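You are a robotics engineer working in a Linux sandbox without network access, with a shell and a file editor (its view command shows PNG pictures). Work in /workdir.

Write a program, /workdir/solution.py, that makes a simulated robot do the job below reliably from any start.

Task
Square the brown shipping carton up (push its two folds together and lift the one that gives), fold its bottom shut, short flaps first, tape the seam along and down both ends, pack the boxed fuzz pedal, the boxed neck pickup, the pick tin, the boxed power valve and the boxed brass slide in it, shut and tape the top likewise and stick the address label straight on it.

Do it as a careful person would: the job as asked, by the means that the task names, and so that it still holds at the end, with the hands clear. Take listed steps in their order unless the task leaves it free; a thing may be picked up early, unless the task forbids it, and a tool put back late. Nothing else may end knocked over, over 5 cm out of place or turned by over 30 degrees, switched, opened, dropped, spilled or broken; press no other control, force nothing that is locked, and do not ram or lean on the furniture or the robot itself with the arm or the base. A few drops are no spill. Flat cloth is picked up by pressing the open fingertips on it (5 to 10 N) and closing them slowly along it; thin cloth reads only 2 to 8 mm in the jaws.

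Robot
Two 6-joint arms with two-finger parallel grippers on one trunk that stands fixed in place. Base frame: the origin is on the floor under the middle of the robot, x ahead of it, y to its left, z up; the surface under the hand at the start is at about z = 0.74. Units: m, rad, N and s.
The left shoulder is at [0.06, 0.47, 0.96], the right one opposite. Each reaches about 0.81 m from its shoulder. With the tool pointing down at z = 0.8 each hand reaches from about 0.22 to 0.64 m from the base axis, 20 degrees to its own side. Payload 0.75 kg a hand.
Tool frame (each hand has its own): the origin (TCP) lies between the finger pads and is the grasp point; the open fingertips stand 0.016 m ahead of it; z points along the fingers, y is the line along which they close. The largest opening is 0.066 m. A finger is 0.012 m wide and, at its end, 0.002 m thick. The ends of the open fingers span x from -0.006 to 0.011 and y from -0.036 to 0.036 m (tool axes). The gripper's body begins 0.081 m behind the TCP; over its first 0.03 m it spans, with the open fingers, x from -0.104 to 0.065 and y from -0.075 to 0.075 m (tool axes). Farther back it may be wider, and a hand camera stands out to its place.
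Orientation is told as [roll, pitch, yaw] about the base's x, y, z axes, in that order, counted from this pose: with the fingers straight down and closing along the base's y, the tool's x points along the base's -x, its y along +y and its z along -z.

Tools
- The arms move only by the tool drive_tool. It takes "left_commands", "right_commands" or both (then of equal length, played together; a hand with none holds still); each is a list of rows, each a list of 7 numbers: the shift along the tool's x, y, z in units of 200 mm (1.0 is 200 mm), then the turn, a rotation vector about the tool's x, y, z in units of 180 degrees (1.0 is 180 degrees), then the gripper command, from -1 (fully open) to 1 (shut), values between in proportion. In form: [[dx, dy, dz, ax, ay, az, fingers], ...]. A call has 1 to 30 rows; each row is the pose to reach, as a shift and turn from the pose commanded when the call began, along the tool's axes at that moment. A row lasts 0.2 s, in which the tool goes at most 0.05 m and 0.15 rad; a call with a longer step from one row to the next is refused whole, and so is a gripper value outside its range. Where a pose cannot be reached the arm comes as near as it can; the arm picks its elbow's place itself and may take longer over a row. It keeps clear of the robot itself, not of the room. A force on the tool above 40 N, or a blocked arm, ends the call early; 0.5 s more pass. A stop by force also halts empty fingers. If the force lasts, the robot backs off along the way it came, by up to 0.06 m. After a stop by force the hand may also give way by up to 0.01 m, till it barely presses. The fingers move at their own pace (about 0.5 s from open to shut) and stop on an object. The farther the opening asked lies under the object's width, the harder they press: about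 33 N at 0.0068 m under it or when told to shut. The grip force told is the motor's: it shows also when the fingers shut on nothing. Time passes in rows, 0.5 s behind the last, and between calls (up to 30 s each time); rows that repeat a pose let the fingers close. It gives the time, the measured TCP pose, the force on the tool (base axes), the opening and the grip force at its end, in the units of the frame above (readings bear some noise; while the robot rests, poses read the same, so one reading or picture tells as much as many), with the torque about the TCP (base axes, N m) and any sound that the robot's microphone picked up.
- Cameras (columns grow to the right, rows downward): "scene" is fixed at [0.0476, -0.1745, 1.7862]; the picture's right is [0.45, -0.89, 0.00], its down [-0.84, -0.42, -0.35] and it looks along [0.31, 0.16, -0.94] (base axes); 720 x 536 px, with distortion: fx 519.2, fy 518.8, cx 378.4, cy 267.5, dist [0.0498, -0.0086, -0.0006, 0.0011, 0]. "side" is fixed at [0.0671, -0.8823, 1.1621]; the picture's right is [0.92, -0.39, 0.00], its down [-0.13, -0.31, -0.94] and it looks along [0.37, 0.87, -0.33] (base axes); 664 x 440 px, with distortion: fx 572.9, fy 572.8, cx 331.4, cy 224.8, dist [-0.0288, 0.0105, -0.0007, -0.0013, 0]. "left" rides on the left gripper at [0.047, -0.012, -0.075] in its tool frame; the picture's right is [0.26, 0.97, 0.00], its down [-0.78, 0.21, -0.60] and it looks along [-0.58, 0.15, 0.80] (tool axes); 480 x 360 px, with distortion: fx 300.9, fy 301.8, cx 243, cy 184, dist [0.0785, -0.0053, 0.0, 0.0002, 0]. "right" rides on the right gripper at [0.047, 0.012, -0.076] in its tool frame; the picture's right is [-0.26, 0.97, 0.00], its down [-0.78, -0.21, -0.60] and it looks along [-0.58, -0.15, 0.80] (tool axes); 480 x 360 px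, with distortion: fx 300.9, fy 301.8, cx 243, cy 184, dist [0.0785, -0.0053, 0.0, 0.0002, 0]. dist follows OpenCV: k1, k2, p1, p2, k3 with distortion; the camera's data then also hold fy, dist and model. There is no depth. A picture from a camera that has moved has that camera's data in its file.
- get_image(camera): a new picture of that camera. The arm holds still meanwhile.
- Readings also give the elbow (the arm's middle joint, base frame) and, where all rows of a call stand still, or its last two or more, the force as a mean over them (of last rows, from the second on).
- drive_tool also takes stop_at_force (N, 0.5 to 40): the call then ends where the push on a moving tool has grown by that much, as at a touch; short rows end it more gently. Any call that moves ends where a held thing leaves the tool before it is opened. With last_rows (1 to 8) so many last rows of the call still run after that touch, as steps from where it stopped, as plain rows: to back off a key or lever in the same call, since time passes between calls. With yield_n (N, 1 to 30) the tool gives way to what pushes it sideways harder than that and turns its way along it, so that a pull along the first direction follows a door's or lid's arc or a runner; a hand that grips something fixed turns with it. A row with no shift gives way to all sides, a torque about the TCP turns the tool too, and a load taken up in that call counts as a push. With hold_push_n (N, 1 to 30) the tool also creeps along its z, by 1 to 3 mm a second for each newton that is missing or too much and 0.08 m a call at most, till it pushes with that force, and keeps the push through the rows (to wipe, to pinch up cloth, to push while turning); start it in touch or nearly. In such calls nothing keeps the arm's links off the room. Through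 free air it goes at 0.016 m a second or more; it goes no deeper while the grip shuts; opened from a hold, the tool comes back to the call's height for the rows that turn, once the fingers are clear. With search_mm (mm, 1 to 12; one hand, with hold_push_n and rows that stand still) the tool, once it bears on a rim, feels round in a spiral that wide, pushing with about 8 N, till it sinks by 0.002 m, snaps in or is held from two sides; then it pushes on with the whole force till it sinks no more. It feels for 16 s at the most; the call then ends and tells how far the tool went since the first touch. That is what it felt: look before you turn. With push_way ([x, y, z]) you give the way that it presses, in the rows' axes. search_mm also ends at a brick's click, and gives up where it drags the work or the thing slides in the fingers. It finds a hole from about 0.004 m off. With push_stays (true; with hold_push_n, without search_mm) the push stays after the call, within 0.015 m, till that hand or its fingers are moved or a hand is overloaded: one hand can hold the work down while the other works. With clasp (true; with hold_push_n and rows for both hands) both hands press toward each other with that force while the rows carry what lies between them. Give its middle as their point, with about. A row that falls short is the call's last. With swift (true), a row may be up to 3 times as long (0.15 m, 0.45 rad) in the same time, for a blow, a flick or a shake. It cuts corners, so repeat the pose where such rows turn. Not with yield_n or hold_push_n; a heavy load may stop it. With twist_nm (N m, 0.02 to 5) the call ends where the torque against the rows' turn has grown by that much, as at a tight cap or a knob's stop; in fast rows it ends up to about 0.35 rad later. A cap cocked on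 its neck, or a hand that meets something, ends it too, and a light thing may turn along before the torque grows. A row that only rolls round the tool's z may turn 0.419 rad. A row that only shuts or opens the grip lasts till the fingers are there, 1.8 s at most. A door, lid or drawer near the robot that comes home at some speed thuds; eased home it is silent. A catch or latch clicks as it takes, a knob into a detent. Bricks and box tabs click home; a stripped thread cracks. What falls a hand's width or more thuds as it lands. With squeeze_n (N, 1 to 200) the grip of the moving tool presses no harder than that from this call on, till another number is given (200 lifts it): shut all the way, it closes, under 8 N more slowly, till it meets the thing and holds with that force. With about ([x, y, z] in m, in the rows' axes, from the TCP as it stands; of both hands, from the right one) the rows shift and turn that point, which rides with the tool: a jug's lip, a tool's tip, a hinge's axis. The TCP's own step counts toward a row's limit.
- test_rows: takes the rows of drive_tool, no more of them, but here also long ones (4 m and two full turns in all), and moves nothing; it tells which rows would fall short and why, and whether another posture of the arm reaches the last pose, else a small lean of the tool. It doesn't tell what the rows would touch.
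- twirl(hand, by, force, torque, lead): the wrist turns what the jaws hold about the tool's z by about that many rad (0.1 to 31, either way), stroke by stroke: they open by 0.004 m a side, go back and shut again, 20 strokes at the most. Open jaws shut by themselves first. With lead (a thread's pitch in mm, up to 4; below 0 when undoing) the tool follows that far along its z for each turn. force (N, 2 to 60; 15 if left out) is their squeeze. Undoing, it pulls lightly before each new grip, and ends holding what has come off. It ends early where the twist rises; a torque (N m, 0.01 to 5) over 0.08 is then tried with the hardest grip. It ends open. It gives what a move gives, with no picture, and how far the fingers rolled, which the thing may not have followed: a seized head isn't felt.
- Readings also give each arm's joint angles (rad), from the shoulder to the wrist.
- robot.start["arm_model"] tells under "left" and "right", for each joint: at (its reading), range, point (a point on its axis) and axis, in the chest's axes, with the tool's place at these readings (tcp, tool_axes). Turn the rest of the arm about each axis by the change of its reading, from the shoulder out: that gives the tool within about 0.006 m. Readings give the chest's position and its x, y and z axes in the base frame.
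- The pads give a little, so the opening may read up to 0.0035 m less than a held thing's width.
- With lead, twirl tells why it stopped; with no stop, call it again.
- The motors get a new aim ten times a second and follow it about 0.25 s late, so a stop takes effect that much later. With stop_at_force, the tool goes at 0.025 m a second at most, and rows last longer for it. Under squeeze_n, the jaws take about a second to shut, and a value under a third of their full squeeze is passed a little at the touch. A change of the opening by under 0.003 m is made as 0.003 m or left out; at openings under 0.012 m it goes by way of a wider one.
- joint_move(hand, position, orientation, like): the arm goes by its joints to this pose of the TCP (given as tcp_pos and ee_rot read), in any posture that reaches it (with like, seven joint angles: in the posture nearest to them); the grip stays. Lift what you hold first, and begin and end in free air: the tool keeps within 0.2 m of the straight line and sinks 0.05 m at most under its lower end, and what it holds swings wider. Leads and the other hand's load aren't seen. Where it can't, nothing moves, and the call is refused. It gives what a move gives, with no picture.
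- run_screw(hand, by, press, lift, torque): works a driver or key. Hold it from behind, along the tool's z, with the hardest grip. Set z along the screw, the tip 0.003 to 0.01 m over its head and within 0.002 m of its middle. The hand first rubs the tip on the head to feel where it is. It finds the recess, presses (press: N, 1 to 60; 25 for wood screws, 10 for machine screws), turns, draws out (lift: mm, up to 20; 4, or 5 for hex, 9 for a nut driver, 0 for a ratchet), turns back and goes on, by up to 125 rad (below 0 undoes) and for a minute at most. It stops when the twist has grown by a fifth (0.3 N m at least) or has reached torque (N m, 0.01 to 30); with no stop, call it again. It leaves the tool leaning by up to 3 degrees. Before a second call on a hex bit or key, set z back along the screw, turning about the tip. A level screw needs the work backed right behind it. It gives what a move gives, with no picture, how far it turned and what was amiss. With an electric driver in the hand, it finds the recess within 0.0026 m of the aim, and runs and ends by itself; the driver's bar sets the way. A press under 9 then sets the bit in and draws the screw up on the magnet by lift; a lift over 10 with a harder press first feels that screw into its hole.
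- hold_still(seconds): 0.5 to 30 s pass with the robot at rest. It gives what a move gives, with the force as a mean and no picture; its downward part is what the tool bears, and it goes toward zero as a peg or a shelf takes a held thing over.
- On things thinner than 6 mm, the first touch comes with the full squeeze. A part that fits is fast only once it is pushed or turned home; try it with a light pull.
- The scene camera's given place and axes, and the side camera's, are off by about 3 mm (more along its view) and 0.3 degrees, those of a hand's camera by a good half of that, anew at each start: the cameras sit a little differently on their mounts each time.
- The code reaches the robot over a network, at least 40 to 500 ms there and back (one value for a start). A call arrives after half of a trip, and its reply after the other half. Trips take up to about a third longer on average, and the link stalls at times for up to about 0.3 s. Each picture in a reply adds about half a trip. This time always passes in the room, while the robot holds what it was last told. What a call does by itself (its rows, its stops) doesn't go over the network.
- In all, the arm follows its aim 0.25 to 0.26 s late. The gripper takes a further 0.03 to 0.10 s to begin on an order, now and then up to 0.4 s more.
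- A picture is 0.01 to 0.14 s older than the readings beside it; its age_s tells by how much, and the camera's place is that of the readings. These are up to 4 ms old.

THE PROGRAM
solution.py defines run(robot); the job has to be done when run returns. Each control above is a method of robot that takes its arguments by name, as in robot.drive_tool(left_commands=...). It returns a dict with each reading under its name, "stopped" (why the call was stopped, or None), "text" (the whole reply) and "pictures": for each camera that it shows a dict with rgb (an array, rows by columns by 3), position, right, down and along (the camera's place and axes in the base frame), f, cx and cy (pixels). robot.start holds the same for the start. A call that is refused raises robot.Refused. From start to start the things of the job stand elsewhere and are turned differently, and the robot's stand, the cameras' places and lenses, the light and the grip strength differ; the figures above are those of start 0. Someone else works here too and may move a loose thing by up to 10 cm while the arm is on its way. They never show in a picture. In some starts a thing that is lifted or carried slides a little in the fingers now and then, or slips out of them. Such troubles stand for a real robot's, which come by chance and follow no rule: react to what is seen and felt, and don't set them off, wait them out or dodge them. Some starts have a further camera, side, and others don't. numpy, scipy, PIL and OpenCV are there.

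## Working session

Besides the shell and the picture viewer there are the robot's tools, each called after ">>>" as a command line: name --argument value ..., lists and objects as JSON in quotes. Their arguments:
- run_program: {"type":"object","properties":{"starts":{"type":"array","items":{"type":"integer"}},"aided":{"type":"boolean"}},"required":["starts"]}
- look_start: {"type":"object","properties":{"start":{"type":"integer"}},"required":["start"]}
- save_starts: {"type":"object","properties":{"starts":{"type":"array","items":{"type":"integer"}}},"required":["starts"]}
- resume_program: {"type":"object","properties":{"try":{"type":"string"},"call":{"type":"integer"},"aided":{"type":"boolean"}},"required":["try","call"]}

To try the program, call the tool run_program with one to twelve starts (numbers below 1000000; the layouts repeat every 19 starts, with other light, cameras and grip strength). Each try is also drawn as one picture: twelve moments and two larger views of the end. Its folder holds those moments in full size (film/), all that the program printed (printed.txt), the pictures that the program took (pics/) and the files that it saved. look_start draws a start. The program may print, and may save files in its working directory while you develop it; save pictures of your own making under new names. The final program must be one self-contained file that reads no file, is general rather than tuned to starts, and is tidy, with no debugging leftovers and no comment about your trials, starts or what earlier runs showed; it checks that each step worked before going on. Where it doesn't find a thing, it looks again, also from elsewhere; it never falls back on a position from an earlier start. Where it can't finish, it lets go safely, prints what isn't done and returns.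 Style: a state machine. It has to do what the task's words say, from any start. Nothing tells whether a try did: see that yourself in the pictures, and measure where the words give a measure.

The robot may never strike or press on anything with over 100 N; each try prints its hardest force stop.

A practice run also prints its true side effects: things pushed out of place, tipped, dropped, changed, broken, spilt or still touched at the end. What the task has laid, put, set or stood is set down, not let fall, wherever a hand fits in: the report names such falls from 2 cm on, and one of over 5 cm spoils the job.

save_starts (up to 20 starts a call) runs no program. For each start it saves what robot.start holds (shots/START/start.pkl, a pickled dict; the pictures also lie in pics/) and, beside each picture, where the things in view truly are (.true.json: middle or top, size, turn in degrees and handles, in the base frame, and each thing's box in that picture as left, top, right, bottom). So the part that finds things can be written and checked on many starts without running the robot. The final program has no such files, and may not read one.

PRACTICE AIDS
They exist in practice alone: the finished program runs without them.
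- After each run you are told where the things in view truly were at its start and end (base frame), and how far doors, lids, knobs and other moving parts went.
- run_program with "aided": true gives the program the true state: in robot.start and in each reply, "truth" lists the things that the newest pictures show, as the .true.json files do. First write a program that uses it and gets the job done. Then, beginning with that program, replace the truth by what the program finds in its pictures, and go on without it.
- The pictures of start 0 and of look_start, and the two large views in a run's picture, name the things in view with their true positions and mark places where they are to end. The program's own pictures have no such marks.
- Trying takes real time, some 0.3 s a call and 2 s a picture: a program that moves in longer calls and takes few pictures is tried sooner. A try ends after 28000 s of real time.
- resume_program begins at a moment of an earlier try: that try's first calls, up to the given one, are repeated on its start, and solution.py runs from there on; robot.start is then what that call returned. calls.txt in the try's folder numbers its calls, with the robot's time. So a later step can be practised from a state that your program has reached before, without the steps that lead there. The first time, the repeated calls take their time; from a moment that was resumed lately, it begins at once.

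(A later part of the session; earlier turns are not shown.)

```bash
cd /workdir; cat src/a_geom.py src/b_arm.py
```

```text
import collections
import contextlib
import itertools
import re

import cv2
import numpy as np
from scipy.ndimage import maximum_filter
from scipy.optimize import least_squares
from scipy.spatial.transform import Rotation

TABLE = 0.74
X, Y, Z = np.eye(3)
DEG = np.pi / 180
SIDES = ("left", "right")


class Trouble(Exception):
    """A step did not work out."""


class OutOfReach(Trouble):
    """An arm fell short of its rows."""


# ---------------------------------------------------------------- geometry

def vec(*values):
    return np.array(values, float)


def unit(v):
    return np.asarray(v, float) / np.linalg.norm(v, axis=-1, keepdims=True)


def norm(v):
    return float(np.linalg.norm(v))


def wrap(angle, period=2 * np.pi):
    return (angle + period / 2) % period - period / 2


def rot(v):
    angle = norm(v)
    if angle < 1e-12:
        return np.eye(3)
    x, y, z = np.asarray(v) / angle
    k = np.array([[0, -z, y], [z, 0, -x], [-y, x, 0]])
    return np.eye(3) + np.sin(angle) * k + (1 - np.cos(angle)) * k @ k


def rotvec(matrix):
    return Rotation.from_matrix(matrix).as_rotvec()


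def frame(origin=(0, 0, 0), axes=np.eye(3)):
    pose = np.eye(4)
    pose[:3, :3], pose[:3, 3] = axes, origin
    return pose


def flat_frame(x, y, z, yaw):
    return frame((x, y, z), rot(Z * yaw))


def yaw_of(pose):
    return np.arctan2(pose[1, 0], pose[0, 0])


def inv(pose):
    return frame(-pose[:3, :3].T @ pose[:3, 3], pose[:3, :3].T)


def apply(pose, points):
    return np.asarray(points, float) @ pose[:3, :3].T + pose[:3, 3]


def shifted(pose, by):
    return frame(by) @ pose


def turned(pose, by, about):
    return frame(about - rot(by) @ about, rot(by)) @ pose


def blend(a, b, t):
    turn = rotvec(b[:3, :3] @ a[:3, :3].T)
    return frame(a[:3, 3] + t * (b[:3, 3] - a[:3, 3]), rot(turn * t) @ a[:3, :3])


def gap(a, b):
    """Distance and angle between two poses."""
    return norm(a[:3, 3] - b[:3, 3]), norm(rotvec(a[:3, :3].T @ b[:3, :3]))


def tool(point, along, closing, ahead=0.0):
    """The tool pose that has the place `ahead` of the TCP at `point`."""
    z = unit(along)
    y = unit(closing - z * np.dot(closing, z))
    return frame(point - z * ahead, np.column_stack([np.cross(y, z), y, z]))


# ---------------------------------------------------------------- arms

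JOINTS = [0, 1, 3, 4, 5, 6]
TOOL_DOWN = np.diag([-1.0, 1, -1])
TIP = 0.016
OPENING = 0.066
REACH = 0.578
STIFFNESS = vec(80, 215, 215, 62, 250, 14)


def camera_pose(picture):
    axes = np.column_stack([picture["right"], picture["down"], picture["along"]])
    return frame(picture["position"], Rotation.from_matrix(axes).as_matrix())


class Arm:
    """Kinematics of one arm, with the correction from its readings to its true pose."""

    def __init__(self, start, side):
        model = start["arm_model"][side]
        chest = np.array(start["chest position"])
        self.side = side
        self.sign = 1 if side == "left" else -1
        self.home = np.array(model["at"])[JOINTS]
        self.limits = np.array(model["range"])[JOINTS]
        self.points = np.array(model["point"])[JOINTS] + chest
        self.axes = unit(np.array(model["axis"])[JOINTS])
        axes = Rotation.from_matrix(np.array(model["tool_axes"]).T).as_matrix()
        self.tcp = frame(np.array(model["tcp"]) + chest, axes)
        self.offset = np.zeros(6)
        self.mount = np.eye(4)
        self.grip = -1.0
        self.carry()
        self.read(start)
        self.resync()
        self.camera = inv(self.reading) @ camera_pose(start["pictures"][side])

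    def read(self, reply):
        turn = Rotation.from_euler("xyz", reply[self.side + "_ee_rot"]).as_matrix()
        self.reading = frame(reply[self.side + "_tcp_pos"], turn @ TOOL_DOWN)
        self.q = self.solve(self.reading, np.array(reply[self.side + "_joint angles"])[JOINTS])[0]
        self.force = np.array(reply[self.side + "_ft_force"])
        self.opening = reply[self.side + "_finger_gap"]

    def carry(self, weight=0.0, middle=Z * 0, point=Z * TIP):
        """Tells what the hand bears, and with which point it pushes (both in the tool's frame)."""
        self.weight, self.middle, self.point = weight, middle, point

    def resync(self):
        self.command, self.aim_q = self.reading.copy(), self.q + self.offset
        self.rubbing, self.push = np.zeros(6), np.zeros(3)

    def ordered(self, q, rubbing, push):
        """The pose to order so that the soft, rubbing joints come to q with the fingertips pushing."""
        now, places, axes = self.chain(q - self.offset)
        radius = norm(((now[:3, 3] + places[4]) / 2 - self.points[1])[:2])
        trail = rubbing * vec(0.0045, 0.024 * radius, 0.007, 0.003, 0.003, 0.006)
        torque = (np.cross(axes, apply(now, self.point) - places) @ push
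                  + np.cross(axes, apply(now, self.middle) - places) @ Z * self.weight)
        return self.forward(q - self.offset + trail + torque / STIFFNESS)

    def learn(self, share):
        """In free air, what is left between aim and pose is an error in the tracked command."""
        miss = self.reading @ inv(self.forward(self.aim_q - self.offset))
        self.command = blend(self.command, miss @ self.command, share)

    def chain(self, q):
        """Tool pose, joint places and joint axes at the angles q."""
        turn, shift, places, axes = np.eye(3), np.zeros(3), [], []
        for point, axis, angle in zip(self.points, self.axes, q - self.home):
            places.append(turn @ point + shift)
            axes.append(turn @ axis)
            step = rot(axes[-1] * angle)
            turn, shift = step @ turn, step @ (shift - places[-1]) + places[-1]
        return frame(shift, turn) @ self.tcp, np.array(places), np.array(axes)

    def forward(self, q):
        return self.chain(q)[0]

    def solve(self, pose, q):
        """The joint angles near q for a tool pose, and the error that is left."""
        for _ in range(40):
            now, places, axes = self.chain(q)
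            error = np.r_[pose[:3, 3] - now[:3, 3], 0.2 * rotvec(pose[:3, :3] @ now[:3, :3].T)]
            if norm(error) < 2e-5:
                break
            jac = np.vstack([np.cross(axes, now[:3, 3] - places).T, 0.2 * axes.T])
            step = np.linalg.solve(jac.T @ jac + 1e-5 * np.eye(6), jac.T @ error)
            q = q + step * min(1, 0.4 / np.abs(step).max())
        return q, norm(error)

    def slack(self, q):
        """How far (rad) a posture is from the joints' ends and from a stretched elbow."""
        q = q - self.offset
        stretch = 6 * (REACH - norm(self.chain(q)[1][4] - self.points[1]))
        return min((q - self.limits[:, 0]).min() - 0.04, (self.limits[:, 1] - q).min() - 0.04, stretch)

    def posture(self, pose, wrist_bend=1):
        """The elbow-up posture for a tool pose, with the wrist bent down (1) or up (-1)."""
        wrist = apply(pose, (0, 0, -0.2)) - self.points[1]
        heading = np.arctan2(wrist[1], wrist[0]) * self.axes[0, 2]
        distance = min(norm(wrist), 0.6)
        half = np.arccos(distance / 0.606)
        rise = np.arctan2(wrist[2], norm(wrist[:2]))
        q = vec(heading, 1.374 - rise - half, 2 * half + 0.197, 0, 0, 0)
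        now, _, axes = self.chain(q)
        forearm = now[:3, 2]
        bend = wrist_bend * np.cross(forearm, pose[:3, 2])
        q[4] = wrist_bend * np.arctan2(norm(bend), forearm @ pose[:3, 2])
        q[3] = np.arctan2(axes[3] @ np.cross(axes[4], bend), axes[4] @ bend)
        now, _, axes = self.chain(q)
        q[5] = np.arctan2(axes[5] @ np.cross(now[:3, 1], pose[:3, 1]), now[:3, 1] @ pose[:3, 1])
        q, error = self.solve(pose, q)
        return q if error < 1e-3 else None

    def eased(self, pose):
        """Leans a hand that is just out of reach toward the shoulder, about the point that it works with."""
        point, shoulder = apply(pose, self.point), self.points[1]
        for _ in range(30):
            wrist = apply(pose, (0, 0, -0.2))
            if norm(wrist - shoulder) < REACH:
                break
            pose = turned(pose, unit(np.cross(wrist - point, shoulder - point)) * DEG / 2, point)
        return pose

    def peering(self, hand, target, distance):
        """Shifts a hand so that its camera sees a target above the fingers, from a distance."""
        camera = hand @ self.camera
        return shifted(hand, target - apply(camera, unit((-0.03, -0.22, 1)) * distance))

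    @property
    def pose(self):
        return self.forward(self.q + self.offset)

    @property
    def aim(self):
        return self.forward(self.aim_q)

    @property
    def miss(self):
        """How far the point that the hand works with is off its aim."""
        return apply(self.pose, self.point) - apply(self.aim, self.point)

    @property
    def tip(self):
        return apply(self.pose, Z * TIP)


def grip_for(opening):
    return float(np.clip(1 - 2 * opening / OPENING, -1, 1))


class Body:
    """Moves both arms along paths given in true poses, and takes pictures."""

    def __init__(self, robot):
        self.robot = robot
        self.left, self.right = (Arm(robot.start, side) for side in SIDES)
        self.arms = {"left": self.left, "right": self.right}
        self.scene_fix = np.eye(4)
        self.reply, self.sounds = robot.start, []

    def take(self, reply):
        self.reply = reply
        self.sounds += re.findall(r"[a-z]+", str(reply.get("heard", "")))
        for arm in self.arms.values():
            arm.read(reply)
        return reply

    def play(self, tracks, free=False, pushes=None, holding=False, **options):
        """Runs one list of (joint angles, grip) per arm."""
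        count = max(len(track) for track in tracks.values())
        plans = {}
        for side, track in tracks.items():
            arm = self.arms[side]
            q, rubbing, plans[side] = arm.aim_q, arm.rubbing, []
            ramp = np.zeros((count, 3))
            if pushes and side in pushes:
                ramp = np.linspace(arm.push, pushes[side], count + 1)[1:]
            for (goal, grip), push in zip(track + track[-1:] * count, ramp):
                q, rubbing = goal, np.clip(rubbing + (goal - q) / 0.001, -1, 1)
                plans[side].append((arm.ordered(q, rubbing, push), grip, q, rubbing, push))
        k = 0
        while k < len(plans[side]):
            before = {s: plan[k - 1][0] if k else self.arms[s].command for s, plan in plans.items()}
            if any(d > 0.049 or a > 0.147 for d, a in (gap(before[s], plans[s][k][0]) for s in plans)):
                for side, plan in plans.items():
                    plan.insert(k, (blend(before[side], plan[k][0], 0.5), *plan[k][1:]))
            else:
                k += 1
        first = 0
        while first < k:
            rows = {}
            for side, plan in plans.items():
                arm, part = self.arms[side], plan[first:first + 30]
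                steps = [(inv(arm.command) @ pose, grip) for pose, grip, *_ in part]
                rows[side + "_commands"] = [
                    [float(v) for v in (*(step[:3, 3] / 0.2), *(rotvec(step[:3, :3]) / np.pi), grip)]
                    for step, grip in steps]
                arm.command, arm.grip, arm.aim_q, arm.rubbing, arm.push = part[-1]
            reply = self.take(self.robot.drive_tool(**rows, **options))
            short = [key for key in reply if "out of reach" in key or "short" in key]
            for side in plans:
                if reply["stopped"] or any(side in key for key in short):
                    self.arms[side].resync()
            let_go = re.search(r"row (\d+).*held thing left", reply["stopped"] or "")
            if let_go and not holding:
                first += int(let_go[1]) - 1
                rest = {side: [(q, grip) for _, grip, q, *_ in plan[first:]] for side, plan in plans.items()}
                return self.play(rest, free, pushes, **options)
            if reply["stopped"]:
                raise Trouble(reply["stopped"])
            if short:
                raise OutOfReach(short[0])
            first += 30
        if free:
            for side in plans:
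                self.arms[side].learn(0.6)

    def settle(self, within=0.001, tries=3, sides=SIDES):
        """Brings hands in free air closer to their aims."""
        for _ in range(tries):
            tracks = {}
            for side in sides:
                arm = self.arms[side]
                if norm(arm.force) > 22 and norm(arm.miss) > within:
                    raise Trouble(f"the {side} hand is blocked")
                if norm(arm.miss) > within:
                    tracks[side] = [(arm.aim_q, arm.grip)]
                    arm.aim_q = arm.q + arm.offset
            if tracks:
                self.play(tracks, free=True)

    def bear(self, arm, push):
        """Lets a hand follow what gives way under it, till it pushes as hard as asked."""
        for _ in range(3):
            ahead = arm.miss @ unit(push)
            if abs(ahead) < 0.0015 and norm(arm.push - push) < 0.1:
                break
            self.line(**{arm.side: shifted(arm.aim, unit(push) * ahead)}, rows=2, pushes={arm.side: push})

    def line(self, left=None, right=None, speed=0.15, openings=None, rows=1, **options):
        """Takes the hands in step through poses, on straight lines."""
        paths = {side: [self.arms[side].aim] + (path if isinstance(path, list) else [path])
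                 for side, path in zip(SIDES, (left, right)) if path is not None}
        legs = max(len(path) for path in paths.values()) - 1
        paths = {s: p + p[-1:] * (legs + 1 - len(p)) for s, p in paths.items()}
        lengths = [max(max(d / (0.2 * speed), a / min(0.13, speed), 1e-6)
                       for d, a in (gap(p[k], p[k + 1]) for p in paths.values())) for k in range(legs)]
        marks = np.r_[0, np.cumsum(lengths)]
        times = np.interp(np.linspace(0, marks[-1], max(rows, int(marks[-1]) + 1) + 1)[1:], marks, np.arange(legs + 1))
        tracks = {}
        for side, path in paths.items():
            arm = self.arms[side]
            q, tracks[side] = arm.aim_q, []
            grip = [arm.grip]
            if openings and side in openings:
                wanted = openings[side]
                grip = grip + list(map(grip_for, wanted)) if isinstance(wanted, list) else [grip_for(wanted)]
            for t in times:
                k = min(int(t), legs - 1)
                q, error = arm.solve(arm.eased(blend(path[k], path[k + 1], t - k)), q)
                if error > 1e-3 or arm.slack(q) < -0.035:
                    raise Trouble(f"the {side} hand cannot reach along its way")
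                tracks[side].append((q, float(np.interp(t, np.arange(len(grip)), grip))))
        self.play(tracks, **options)

    def swing(self, left=None, right=None, openings=None, **options):
        """Takes the hands through poses in free air, by their joints."""
        tracks = {}
        for side, path in zip(SIDES, (left, right)):
            if path is None:
                continue
            arm = self.arms[side]
            q, tracks[side] = arm.aim_q, []
            grip = grip_for(openings[side]) if openings and side in openings else arm.grip
            for pose in path if isinstance(path, list) else [path]:
                goal = pose if pose.ndim == 1 else arm.posture(arm.eased(pose))
                if goal is None or arm.slack(goal) < -0.035:
                    raise Trouble(f"the {side} hand cannot reach its goal")
                fine = [arm.forward(q + (goal - q) * t) for t in np.linspace(0, 1, 21)]
                size = np.array([gap(a, b) for a, b in zip(fine, fine[1:])]) / (0.046, 0.138)
                count = int(max(20 * size.max(), np.abs(goal - q).max() / 0.2)) + 1
                tracks[side] += [(q + (goal - q) * (k + 1) / count, grip) for k in range(count)]
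                q = goal
        with contextlib.suppress(OutOfReach):
            self.play(tracks, free=True, **options)
        for side, track in tracks.items():
            arm, (goal, grip) = self.arms[side], track[-1]
            if np.abs(arm.q + arm.offset - goal).max() > 0.6 or np.any(arm.aim_q != goal):
                self.change_posture(arm, goal - arm.offset)
                self.play({side: [(goal, grip)] * 2}, free=True, **options)

    def change_posture(self, arm, q):
        """Takes an arm to a posture that it did not find by itself along the rows."""
        pose = arm.forward(q)
        angles = Rotation.from_matrix(pose[:3, :3] @ TOOL_DOWN).as_euler("xyz")
        self.take(self.robot.joint_move(hand=arm.side, position=pose[:3, 3].tolist(), orientation=angles.tolist(),
                                        like=np.insert(q, 2, 0).tolist()))
        arm.resync()

    def both(self, *pairs, **options):
        """Takes the hands through pairs of poses."""
        self.line(*map(list, zip(*pairs)), **options)

    def fingers(self, arm, opening, rows=3, **options):
        """Sets the opening of a hand where it stands."""
        self.play({arm.side: [(arm.aim_q, grip_for(opening))] * rows}, **options)

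    def look(self, camera):
        return View(self.robot.get_image(camera=camera)["pictures"][camera], camera, self)
```

```bash
cd /workdir; cat src/c_view.py src/d_calib.py src/f1_edges.py src/f2_sight.py
```

```text
# ---------------------------------------------------------------- cameras

class View:
    """A picture with its camera's calibrated pose."""

    def __init__(self, picture, camera, body):
        self.camera = camera
        self.rgb = np.ascontiguousarray(picture["rgb"])
        self.focal = vec(picture["f"], picture.get("fy", picture["f"]))
        self.centre = vec(picture["cx"], picture["cy"])
        self.dist = np.array(picture.get("dist", np.zeros(5)), float)
        self.given = camera_pose(picture)
        if camera in SIDES:
            arm = body.arms[camera]
            self.on_tool, self.opening = arm.camera, arm.opening
            self.q = arm.solve(self.given @ inv(arm.camera), arm.q)[0]
        self.place(body)

    def place(self, body):
        if self.camera in SIDES:
            arm = body.arms[self.camera]
            self.pose = arm.forward(self.q + arm.offset) @ self.on_tool @ arm.mount
        else:
            self.pose = self.given @ body.scene_fix if self.camera == "scene" else self.given

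    def project(self, points):
        local = apply(inv(self.pose), points)
        depth = np.maximum(local[..., 2], 1e-3)
        x, y = np.clip(local[..., 0] / depth, -2, 2), np.clip(local[..., 1] / depth, -2, 2)
        k1, k2, p1, p2, _ = self.dist
        r = x * x + y * y
        scale = 1 + k1 * r + k2 * r * r
        bent = np.stack([x * scale + 2 * p1 * x * y + p2 * (r + 2 * x * x),
                         y * scale + p1 * (r + 2 * y * y) + 2 * p2 * x * y], -1)
        return bent * self.focal + self.centre

    def local_rays(self, pixels):
        plain = ((np.asarray(pixels, float) - self.centre) / self.focal).reshape(-1, 1, 2)
        plain = cv2.undistortPoints(plain, np.eye(3), self.dist).reshape(-1, 2)
        return unit(np.c_[plain, np.ones(len(plain))])

    def on_level(self, pixels, height):
        rays = self.local_rays(pixels) @ self.pose[:3, :3].T
        return self.pose[:3, 3] + rays * (height - self.pose[2, 3]) / rays[:, 2:]

    def inside(self, pixels, margin=2):
        size = np.array(self.rgb.shape[1::-1])
        return ((pixels >= margin) & (pixels <= size - 1 - margin)).all(-1)

    def free(self):
        """Mask of the pixels that the hand's own fingers leave free."""
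        mask = np.full(self.rgb.shape[:2], 255, np.uint8)
        if self.camera in SIDES:
            to_base = self.pose @ inv(self.on_tool)
            for sign in (1, -1):
                outline = [(x, sign * (self.opening / 2 + y), z)
                           for z, xs, ys in ((0.017, (-0.005, 0.01), (-0.001, 0.004)),
                                             (-0.01, (-0.013, 0.018), (0, 0.012)),
                                             (-0.05, (-0.026, 0.03), (0.002, 0.025)))
                           for x in xs for y in ys]
                hull = cv2.convexHull(self.project(apply(to_base, outline)).astype(np.int32))
                cv2.fillConvexPoly(mask, hull, 0)
            mask = cv2.erode(mask, np.ones((11, 11), np.uint8))
        return mask

    def tints(self):
        """Red and blue against green, on a logarithmic scale."""
        shades = np.log(cv2.GaussianBlur(self.rgb, (3, 3), 0).astype(np.float32) + 8)
        return shades[..., ::2] - shades[..., 1:2]

    def shows(self, points):
        return self.inside(self.project(points)) & (self.sample(points, self.free()) > 0)

    def sample(self, points, image=None):
        """The picture's values at a grid of points."""
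        pixels = self.project(points).astype(np.float32)
        return cv2.remap(self.rgb if image is None else image, pixels[..., 0], pixels[..., 1], cv2.INTER_LINEAR)


def level_grid(xs, ys, height):
    x, y = np.meshgrid(xs, ys, indexing="ij")
    return np.stack([x, y, np.full_like(x, height)], -1)


# ---------------------------------------------------------------- calibration

def features(view):
    """SIFT rays and descriptors, of the picture itself and of its view from straight above."""
    grey = cv2.createCLAHE(2.0, (4, 4)).apply(cv2.cvtColor(view.rgb, cv2.COLOR_RGB2GRAY))
    sift = cv2.SIFT_create(700, contrastThreshold=0.025, enable_precise_upscale=True)
    grid = level_grid(np.arange(0.15, 0.85, 0.0012), np.arange(-0.65, 0.7, 0.0012), TABLE + 0.03)
    mask = cv2.erode(view.sample(grid, view.free()), np.ones((5, 5), np.uint8))
    found = []
    for image, free, rectified in ((grey, view.free(), False), (view.sample(grid, grey), mask, True)):
        keys, descriptors = sift.detectAndCompute(image, free)
        if len(keys) < 2:
            found.append((np.zeros((0, 3)), np.zeros((0, 128), np.float32)))
            continue
        pixels = np.array([key.pt for key in keys])
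        if rectified:
            pixels = view.project(grid[0, 0] + 0.0012 * np.c_[pixels[:, ::-1], np.zeros(len(keys))])
        found.append((view.local_rays(pixels), np.sqrt(descriptors / descriptors.sum(1, keepdims=True))))
    return found


def crossing(origin_a, ray_a, origin_b, ray_b):
    """Where two rays pass each other, how far they miss, and their lengths up to there."""
    normal, base = np.cross(ray_a, ray_b), origin_b - origin_a
    square = np.maximum((normal ** 2).sum(-1), 1e-6)
    far_a = (np.cross(base, ray_b) * normal).sum(-1) / square
    far_b = (np.cross(base, ray_a) * normal).sum(-1) / square
    point = (origin_a + ray_a * far_a[:, None] + origin_b + ray_b * far_b[:, None]) / 2
    return point, (base * normal).sum(-1) / np.sqrt(square), far_a, far_b


def match_views(views):
    """Pairs of rays from two views that show the same spot of the bench."""
    found = [features(view) for view in views]
    pairs = []
    for (i, a), (j, b) in itertools.combinations(enumerate(views), 2):
        for (rays_a, desc_a), (rays_b, desc_b) in zip(found[i], found[j]):
            if min(len(rays_a), len(rays_b)) < 2:
                continue
            distance = np.sqrt(np.maximum(2 - 2 * desc_a @ desc_b.T, 0))
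            two = np.partition(distance, 1, axis=1)[:, :2]
            best = distance.argmin(1)
            keep = (two[:, 0] < 0.82 * two[:, 1]) & (distance.argmin(0)[best] == np.arange(len(best)))
            ra, rb = rays_a[keep], rays_b[best[keep]]
            wa, wb = ra @ a.pose[:3, :3].T, rb @ b.pose[:3, :3].T
            point, miss, far_a, far_b = crossing(a.pose[:3, 3], wa, b.pose[:3, 3], wb)
            good = ((np.abs(miss) < 0.06) & (np.minimum(far_a, far_b) > 0.1) & ((wa * wb).sum(1) < 0.99)
                    & (np.abs(point - (0.5, 0, 0.85)) < (0.4, 0.8, 0.22)).all(1))
            pairs += [(i, j, *u, *v) for u, v in zip(ra[good][:40], rb[good][:40])]
    return np.array(pairs).reshape(-1, 8)


def nudge(values):
    return frame(values[:3], rot(values[3:]))


def calibrate(body, views):
    """Finds the joints' zero errors and the cameras' mounting errors from overlapping pictures."""
    pairs = match_views(views)
    first, second = pairs[:, 0].astype(int), pairs[:, 1].astype(int)
    per_arm = [1.8 * DEG] * 6 + [0.0012] * 3 + [0.2 * DEG] * 3
    spread = np.array(per_arm * 2 + [0.0025, 0.0025, 0.004] + [0.3 * DEG] * 3)

    def misses(scaled):
        values = scaled * spread
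        for arm, own in zip(body.arms.values(), (values[:12], values[12:24])):
            arm.offset, arm.mount = own[:6], nudge(own[6:])
        body.scene_fix = nudge(values[24:])
        for view in views:
            view.place(body)
        poses = np.array([view.pose for view in views])
        a, b = poses[first], poses[second]
        _, miss, far_a, far_b = crossing(a[:, :3, 3], np.einsum("nij,nj->ni", a[:, :3, :3], pairs[:, 2:5]),
                                         b[:, :3, 3], np.einsum("nij,nj->ni", b[:, :3, :3], pairs[:, 5:]))
        return miss / np.hypot(np.clip(far_a, 0.2, 0.6), np.clip(far_b, 0.2, 0.6))

    before = {side: arm.offset.copy() for side, arm in body.arms.items()}
    scaled = np.zeros(len(spread))
    for scale in (0.03, 0.015, 0.008, 0.004, 0.003, 0.003):
        weight = 0.35 / scale / np.sqrt(1 + (misses(scaled) / scale) ** 4)
        scaled = least_squares(lambda s: np.r_[weight * misses(s), s], scaled, max_nfev=3, diff_step=1e-4).x
    agreed = np.abs(misses(scaled)) < 0.006
    for side, arm in body.arms.items():
        arm.aim_q = arm.aim_q + arm.offset - before[side]
    cameras = np.array([view.camera for view in views])
    return {name: int((agreed & ((cameras[first] == name) | (cameras[second] == name))).sum())
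            for name in (*SIDES, "scene")}



# ---------------------------------------------------------------- fitting shapes to the edges in pictures
# A shape is a list of solids, each a frame, a convex outline in its xy plane, and half its height.

TURNS = 12      # directions in which edges are told apart
Found = collections.namedtuple("Found", "score quality thing shifts")


def block(pose, half):
    return pose, np.array([(1, 1), (-1, 1), (-1, -1), (1, -1)]) * half[:2], half[2]


def disc(pose, radius, half_height):
    around = np.arange(20) * np.pi / 10
    return pose, radius * np.c_[np.cos(around), np.sin(around)], half_height


def edges_of(solids, spacing):
    """Points along the edges of a shape, and the way that the edge runs at each."""
    starts, ends = [], []
    for pose, outline, half in solids:
        upper, lower = (apply(pose, np.c_[outline, np.full(len(outline), z)]) for z in (half, -half))
        uprights = 4 if len(outline) == 4 else 0
        starts += [upper, lower, upper[:uprights]]
        ends += [np.roll(upper, 1, 0), np.roll(lower, 1, 0), lower[:uprights]]
    starts, spans = np.vstack(starts), np.vstack(ends) - np.vstack(starts)
    counts = (np.linalg.norm(spans, axis=1) / spacing + 0.47).astype(int)
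    edge = np.repeat(np.arange(len(counts)), counts)
    share = (np.arange(len(edge)) - (np.cumsum(counts) - counts)[edge] + 0.5) / counts[edge]
    return starts[edge] + spans[edge] * share[:, None], unit(spans[edge])


def unhidden(points, solids, origin):
    """Which points can be seen from a place, past the solids."""
    seen = np.ones(len(points), bool)
    for pose, outline, half in solids:
        sides = unit((outline - np.roll(outline, 1, 0))[:, ::-1] * (1, -1))
        normals = np.vstack([np.c_[sides, np.zeros(len(sides))], Z, -Z]) @ pose[:3, :3].T
        room = np.r_[(sides * outline).sum(1), half, half] - 0.0001 - normals @ (origin - pose[:3, 3])
        closing = (points - origin) @ normals.T + 1e-12
        crossed = room / closing
        seen &= np.where(closing < 0, crossed, 0).max(1) > np.where(closing > 0, crossed, 1).min(1).clip(None, 1)
    return seen


class Eye:
    """A view, with how much each pixel looks like an edge that runs in each direction."""

    def __init__(self, view):
        self.view, self.origin = view, view.pose[:3, 3]
        shades = np.log(view.rgb.astype(np.float32) + 25)
        shades += shades - shades.mean(2, keepdims=True)
        u, v = np.meshgrid(np.arange(-8, 9), np.arange(-8, 9))
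        maps = []
        for turn in np.arange(TURNS) * np.pi / TURNS:
            along, across = u * np.cos(turn) + v * np.sin(turn), v * np.cos(turn) - u * np.sin(turn)
            kernel = across * np.exp(-(along / 3.3) ** 2 / 2 - (across / 0.85) ** 2 / 2)
            maps.append(np.linalg.norm(cv2.filter2D(shades, -1, kernel / np.abs(kernel).sum()), axis=2))
        maps = np.dstack(maps)
        maps = (maps / (0.005 + cv2.GaussianBlur(maps.mean(2), (0, 0), 7))[..., None]) ** 2
        maps /= maps + 3.5
        self.maps = (maps - cv2.blur(maps, (29, 29)) / 2 - 0.08) * (view.free() > 0)[..., None]
        self.blurred = cv2.GaussianBlur(self.maps, (0, 0), 2.5)

    def trace(self, points, ways):
        """The pixels of points on edges, and the edges' normals and directions in the picture."""
        pixels = self.view.project(points)
        run = self.view.project(points + ways * 0.002) - pixels + 1e-9
        turn = np.rint(np.arctan2(run[..., 1], run[..., 0]) * TURNS / np.pi).astype(int) % TURNS
        return pixels, unit(run[..., ::-1] * (1, -1)), turn

    def edginess(self, pixels, turn, blurred=False):
        rows, columns, _ = self.maps.shape
        u, v = (np.rint(pixels[..., k]).astype(int).clip(0, size - 1) for k, size in enumerate((columns, rows)))
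        return (self.blurred if blurred else self.maps)[v, u, turn] * self.view.inside(pixels)


def match(eyes, shape, thing, spacing, shifts):
    """How well the pictures bear out a thing's edges: in all (score), and for each point in view (quality)."""
    solids, found = shape(thing), []
    points, ways = edges_of(solids, spacing)
    for eye, shift in zip(eyes, shifts):
        seen = unhidden(points, solids, eye.origin)
        pixels, normals, turn = eye.trace(points[seen], ways[seen])
        found += [v for v in np.max([eye.edginess(pixels + shift + normals * t, turn) for t in (-1, 0, 1)], 0) if v]
    return Found(sum(found) - 0.24 * len(found), sum(found) / max(len(found), len(points) / 6), thing, shifts)


def search(eyes, solids, spacing, about, reach, turn, count):
    """The likeliest few ways to slide a shape by up to a reach and turn it about a point, with their scores."""
    step = min(6 * norm(eye.origin - about) / eye.view.focal[0] for eye in eyes)
    radius = np.linalg.norm((edges_of(solids, spacing)[0] - about)[:, :2], axis=1).mean()
    slides = level_grid(*[step * np.arange(-(reach // step), reach // step + 1)] * 2, 0)
    turns = np.linspace(-turn, turn, 2 * int(turn * radius / step / 1.3 + 0.5) + 1) * (turn * radius > step * 0.65)
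    scores = np.zeros((len(turns), *slides.shape[:2]))
    for score, angle in zip(scores, turns):
        moved = [(turned(pose, Z * angle, about), *rest) for pose, *rest in solids]
        points, ways = edges_of(moved, spacing)
        for eye in eyes:
            seen = unhidden(points, moved, eye.origin)
            pixels = eye.view.project(points[seen] + slides[:, :, None])
            score += eye.edginess(pixels, eye.trace(points[seen], ways[seen])[2], True).sum(-1)
    return [(scores[k, i, j], shifted(turned(np.eye(4), Z * turns[k], about), slides[i, j]))
            for k, i, j in peaks(scores, 5, count)]


def peaks(values, size, count):
    found = np.argwhere(values == maximum_filter(values, size))
    return sorted(map(tuple, found), key=lambda index: -values[index])[:count]


def fit(eyes, shape, vary, spread, spacing):
    """Draws the thing vary(values) onto the edges near it; each picture may be off by a few pixels as a whole."""
    count, spread = len(spread), np.r_[spread, [1.5] * 2 * len(eyes)]
    scaled, steps = np.zeros(len(spread)), np.linspace(-2.4, 2.4, 17)
    for reach in (4, 4, 3, 3, 2, 2, 1.5, 1.5, 1.5):
        values = scaled * spread
        solids = shape(vary(values[:count]))
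        points, ways = edges_of(solids, spacing)
        varied = np.array([edges_of(shape(vary((values + by)[:count])), spacing)[0] for by in np.diag(spread / 100)[:count]])
        firmness, pull = np.eye(len(spread)), -scaled
        for k, eye in enumerate(eyes):
            seen, own = unhidden(points, solids, eye.origin), slice(count + 2 * k, count + 2 * k + 2)
            pixels, normals, turn = eye.trace(points[seen], ways[seen])
            slopes = np.zeros((len(spread), len(pixels)))
            slopes[:count] = ((eye.view.project(varied[:, seen]) - pixels) * normals).sum(-1) * 100
            slopes[own] = (normals * spread[own]).T
            across = pixels + values[own] + normals * (steps * reach)[:, None, None]
            odds = np.maximum(eye.edginess(across, turn), 0) ** 2 * np.exp(-steps ** 2 / 2)[:, None]
            weight = odds.sum(0) / (odds.sum(0) + 0.2) / (2 * reach) ** 2
            firmness += slopes * weight @ slopes.T
            pull += slopes * weight @ (steps * reach @ odds / (odds.sum(0) + 1e-9))
        scaled = scaled + 1.4 * np.linalg.solve(firmness, pull)
    values = scaled * spread
    return match(eyes, shape, vary(values[:count]), spacing, values[count:].reshape(-1, 2))


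def best_of(founds):
    return max(founds, key=lambda found: found.score)


def locate(eyes, shape, guess, spacing, reach, turn, shift=(0.02, 0.02, 1e-4), tilt=(1e-4, 1e-4, 0.15)):
    """Finds a rigid thing near a guess of its frame; shift and tilt tell how freely it may then be fitted."""
    def refine(seed):
        return fit(eyes, shape, lambda values: seed @ nudge(values), (*shift, *tilt), spacing)

    moves = search(eyes, shape(guess), 2 * spacing, guess[:3, 3], reach, turn * DEG, 3)
    return best_of(refine(move @ guess) for _, move in moves)


# ---------------------------------------------------------------- finding the things

def carton_shape(carton):
    """The walls and flaps of a carton."""
    stance, pose, rack, flaps = carton
    cos, sin = np.cos(rack * DEG), np.sin(rack * DEG)
    doubled = BOARD * abs(cos) ** 9
    depth = WIDE * sin + doubled
    if stance in ("tube", "side"):
        pose, flaps = pose @ frame(Z * (depth + BOARD), rot(-Y * np.pi / 2)), [90 * (stance == "side")] * 3
    else:
        pose = pose @ frame(-Z * DEEP)
    solids, slant = [], vec(sin, -cos, 0)
    walls = ((vec(-depth, WIDE * cos, 0), -X, LONG, DEEP), (vec(depth, 2 * doubled - WIDE * cos, 0), X, LONG, DEEP),
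             (vec(doubled, LONG, 0), np.cross(Z, slant), WIDE, DEEP - 2 * BOARD),
             (vec(-doubled, 2 * doubled - LONG, 0), np.cross(slant, Z), WIDE, DEEP - 2 * BOARD))
    for (middle, outward, half, high), angle in zip(walls, (*flaps, flaps[2])):
        wall = pose @ frame(middle, np.column_stack([np.cross(Z, outward), Z, outward]))
        solids.append(block(wall, (half + BOARD / 2, high, BOARD)))
        for end, fold in ((1, angle), (-1, 90 * (stance == "top"))):
            flap = wall @ frame(Y * end * high, rot(-X * end * fold * DEG)) @ frame(Y * end * FLAP / 2)
            solids.append(block(flap, (half - 0.0015, FLAP / 2 + 0.001, BOARD - 0.0004)))
    return solids


def tray_shape(pose):
    return [block(pose @ frame(Z * 0.006), (0.135, 0.11, 0.006))]


def gun_shape(pose):
    """The tape gun's reel with its hub, and its handle."""
    reel = pose @ frame((0.038, 0.011, 0))
    return [disc(reel, 0.054, 0.024), disc(reel @ frame(Z * 0.023), 0.0365, 0.002),
            disc(reel @ frame(Z * 0.025), 0.013, 0.003), block(pose @ frame((-0.088, -0.018, 0)), (0.063, 0.009, 0.011))]


def nose_shape(pose):
    """The tape on its way from the reel to the roller."""
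    return [gun_shape(pose)[0], block(pose @ frame(ROLLER), (0.011, 0.011, 0.024)),
            block(pose @ flat_frame(0.111, -0.017, 0, -61 * DEG), (0.04, 0.0003, 0.024))]


def good_shape(size):
    """A box with its two printed stripes, for a frame in the middle of its top."""
    length, width, height = size
    return lambda pose: [block(pose @ frame(-Z * height / 2), np.array(size) / 2)] + [
        block(pose @ frame((0, sign * (width / 2 - 0.0045), -0.001)), (length / 2 - 0.0025, width / 30, 0.0011))
        for sign in (1, -1)]


def label_shape(pose):
    return [block(pose @ frame(-Z * 0.0003), (LABEL[0] / 2, LABEL[1] / 2, 0.0003))]


def fit_carton(eyes, guess, flaps_too=False):
    def vary(values):
        x, y, yaw, rack, near, far = (*values, 0, 0)[:6]
        return Carton(guess.stance, guess.pose @ flat_frame(x, y, 0, yaw), max(guess.rack + rack, 2),
                      tuple(np.add(guess.flaps, (near, far, 0))))

    return fit(eyes, carton_shape, vary, [0.02, 0.02, 0.15, 10] + [15, 15] * flaps_too, 0.012)


def find_carton(eyes, guesses):
    """Searches round each guess, and then for the angles of the flaps."""
    seeds = [(score, guess._replace(pose=move @ guess.pose)) for guess in guesses for score, move in
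             search(eyes, carton_shape(guess), 0.024, guess.pose[:3, 3], 0.12, (36 if guess.rack < 10 else 20) * DEG, 3)]
    seeds = [seed for _, seed in sorted(seeds, key=lambda seed: -seed[0])[:4]]
    best = best_of(fit_carton(eyes, seed) for seed in seeds)
    if best.thing.stance in ("tube", "side"):
        return best
    for which in (0, 1, 2):
        tried = []
        for angle in (0, 50, 88) if which == 2 else range(-60, 56, 5):
            flaps = list(best.thing.flaps)
            flaps[which] = angle
            flaps[2] = 88 if max(flaps[:2]) > 36 else flaps[2]
            tried.append(match(eyes, carton_shape, best.thing._replace(flaps=tuple(flaps)), 0.012, best.shifts))
        best = best_of([best._replace(score=best.score + 12)] + tried)
    return fit_carton(eyes, best.thing, min(best.thing.flaps) < 80)


class Sight:
    def __init__(self, body):
        self.body = body
```

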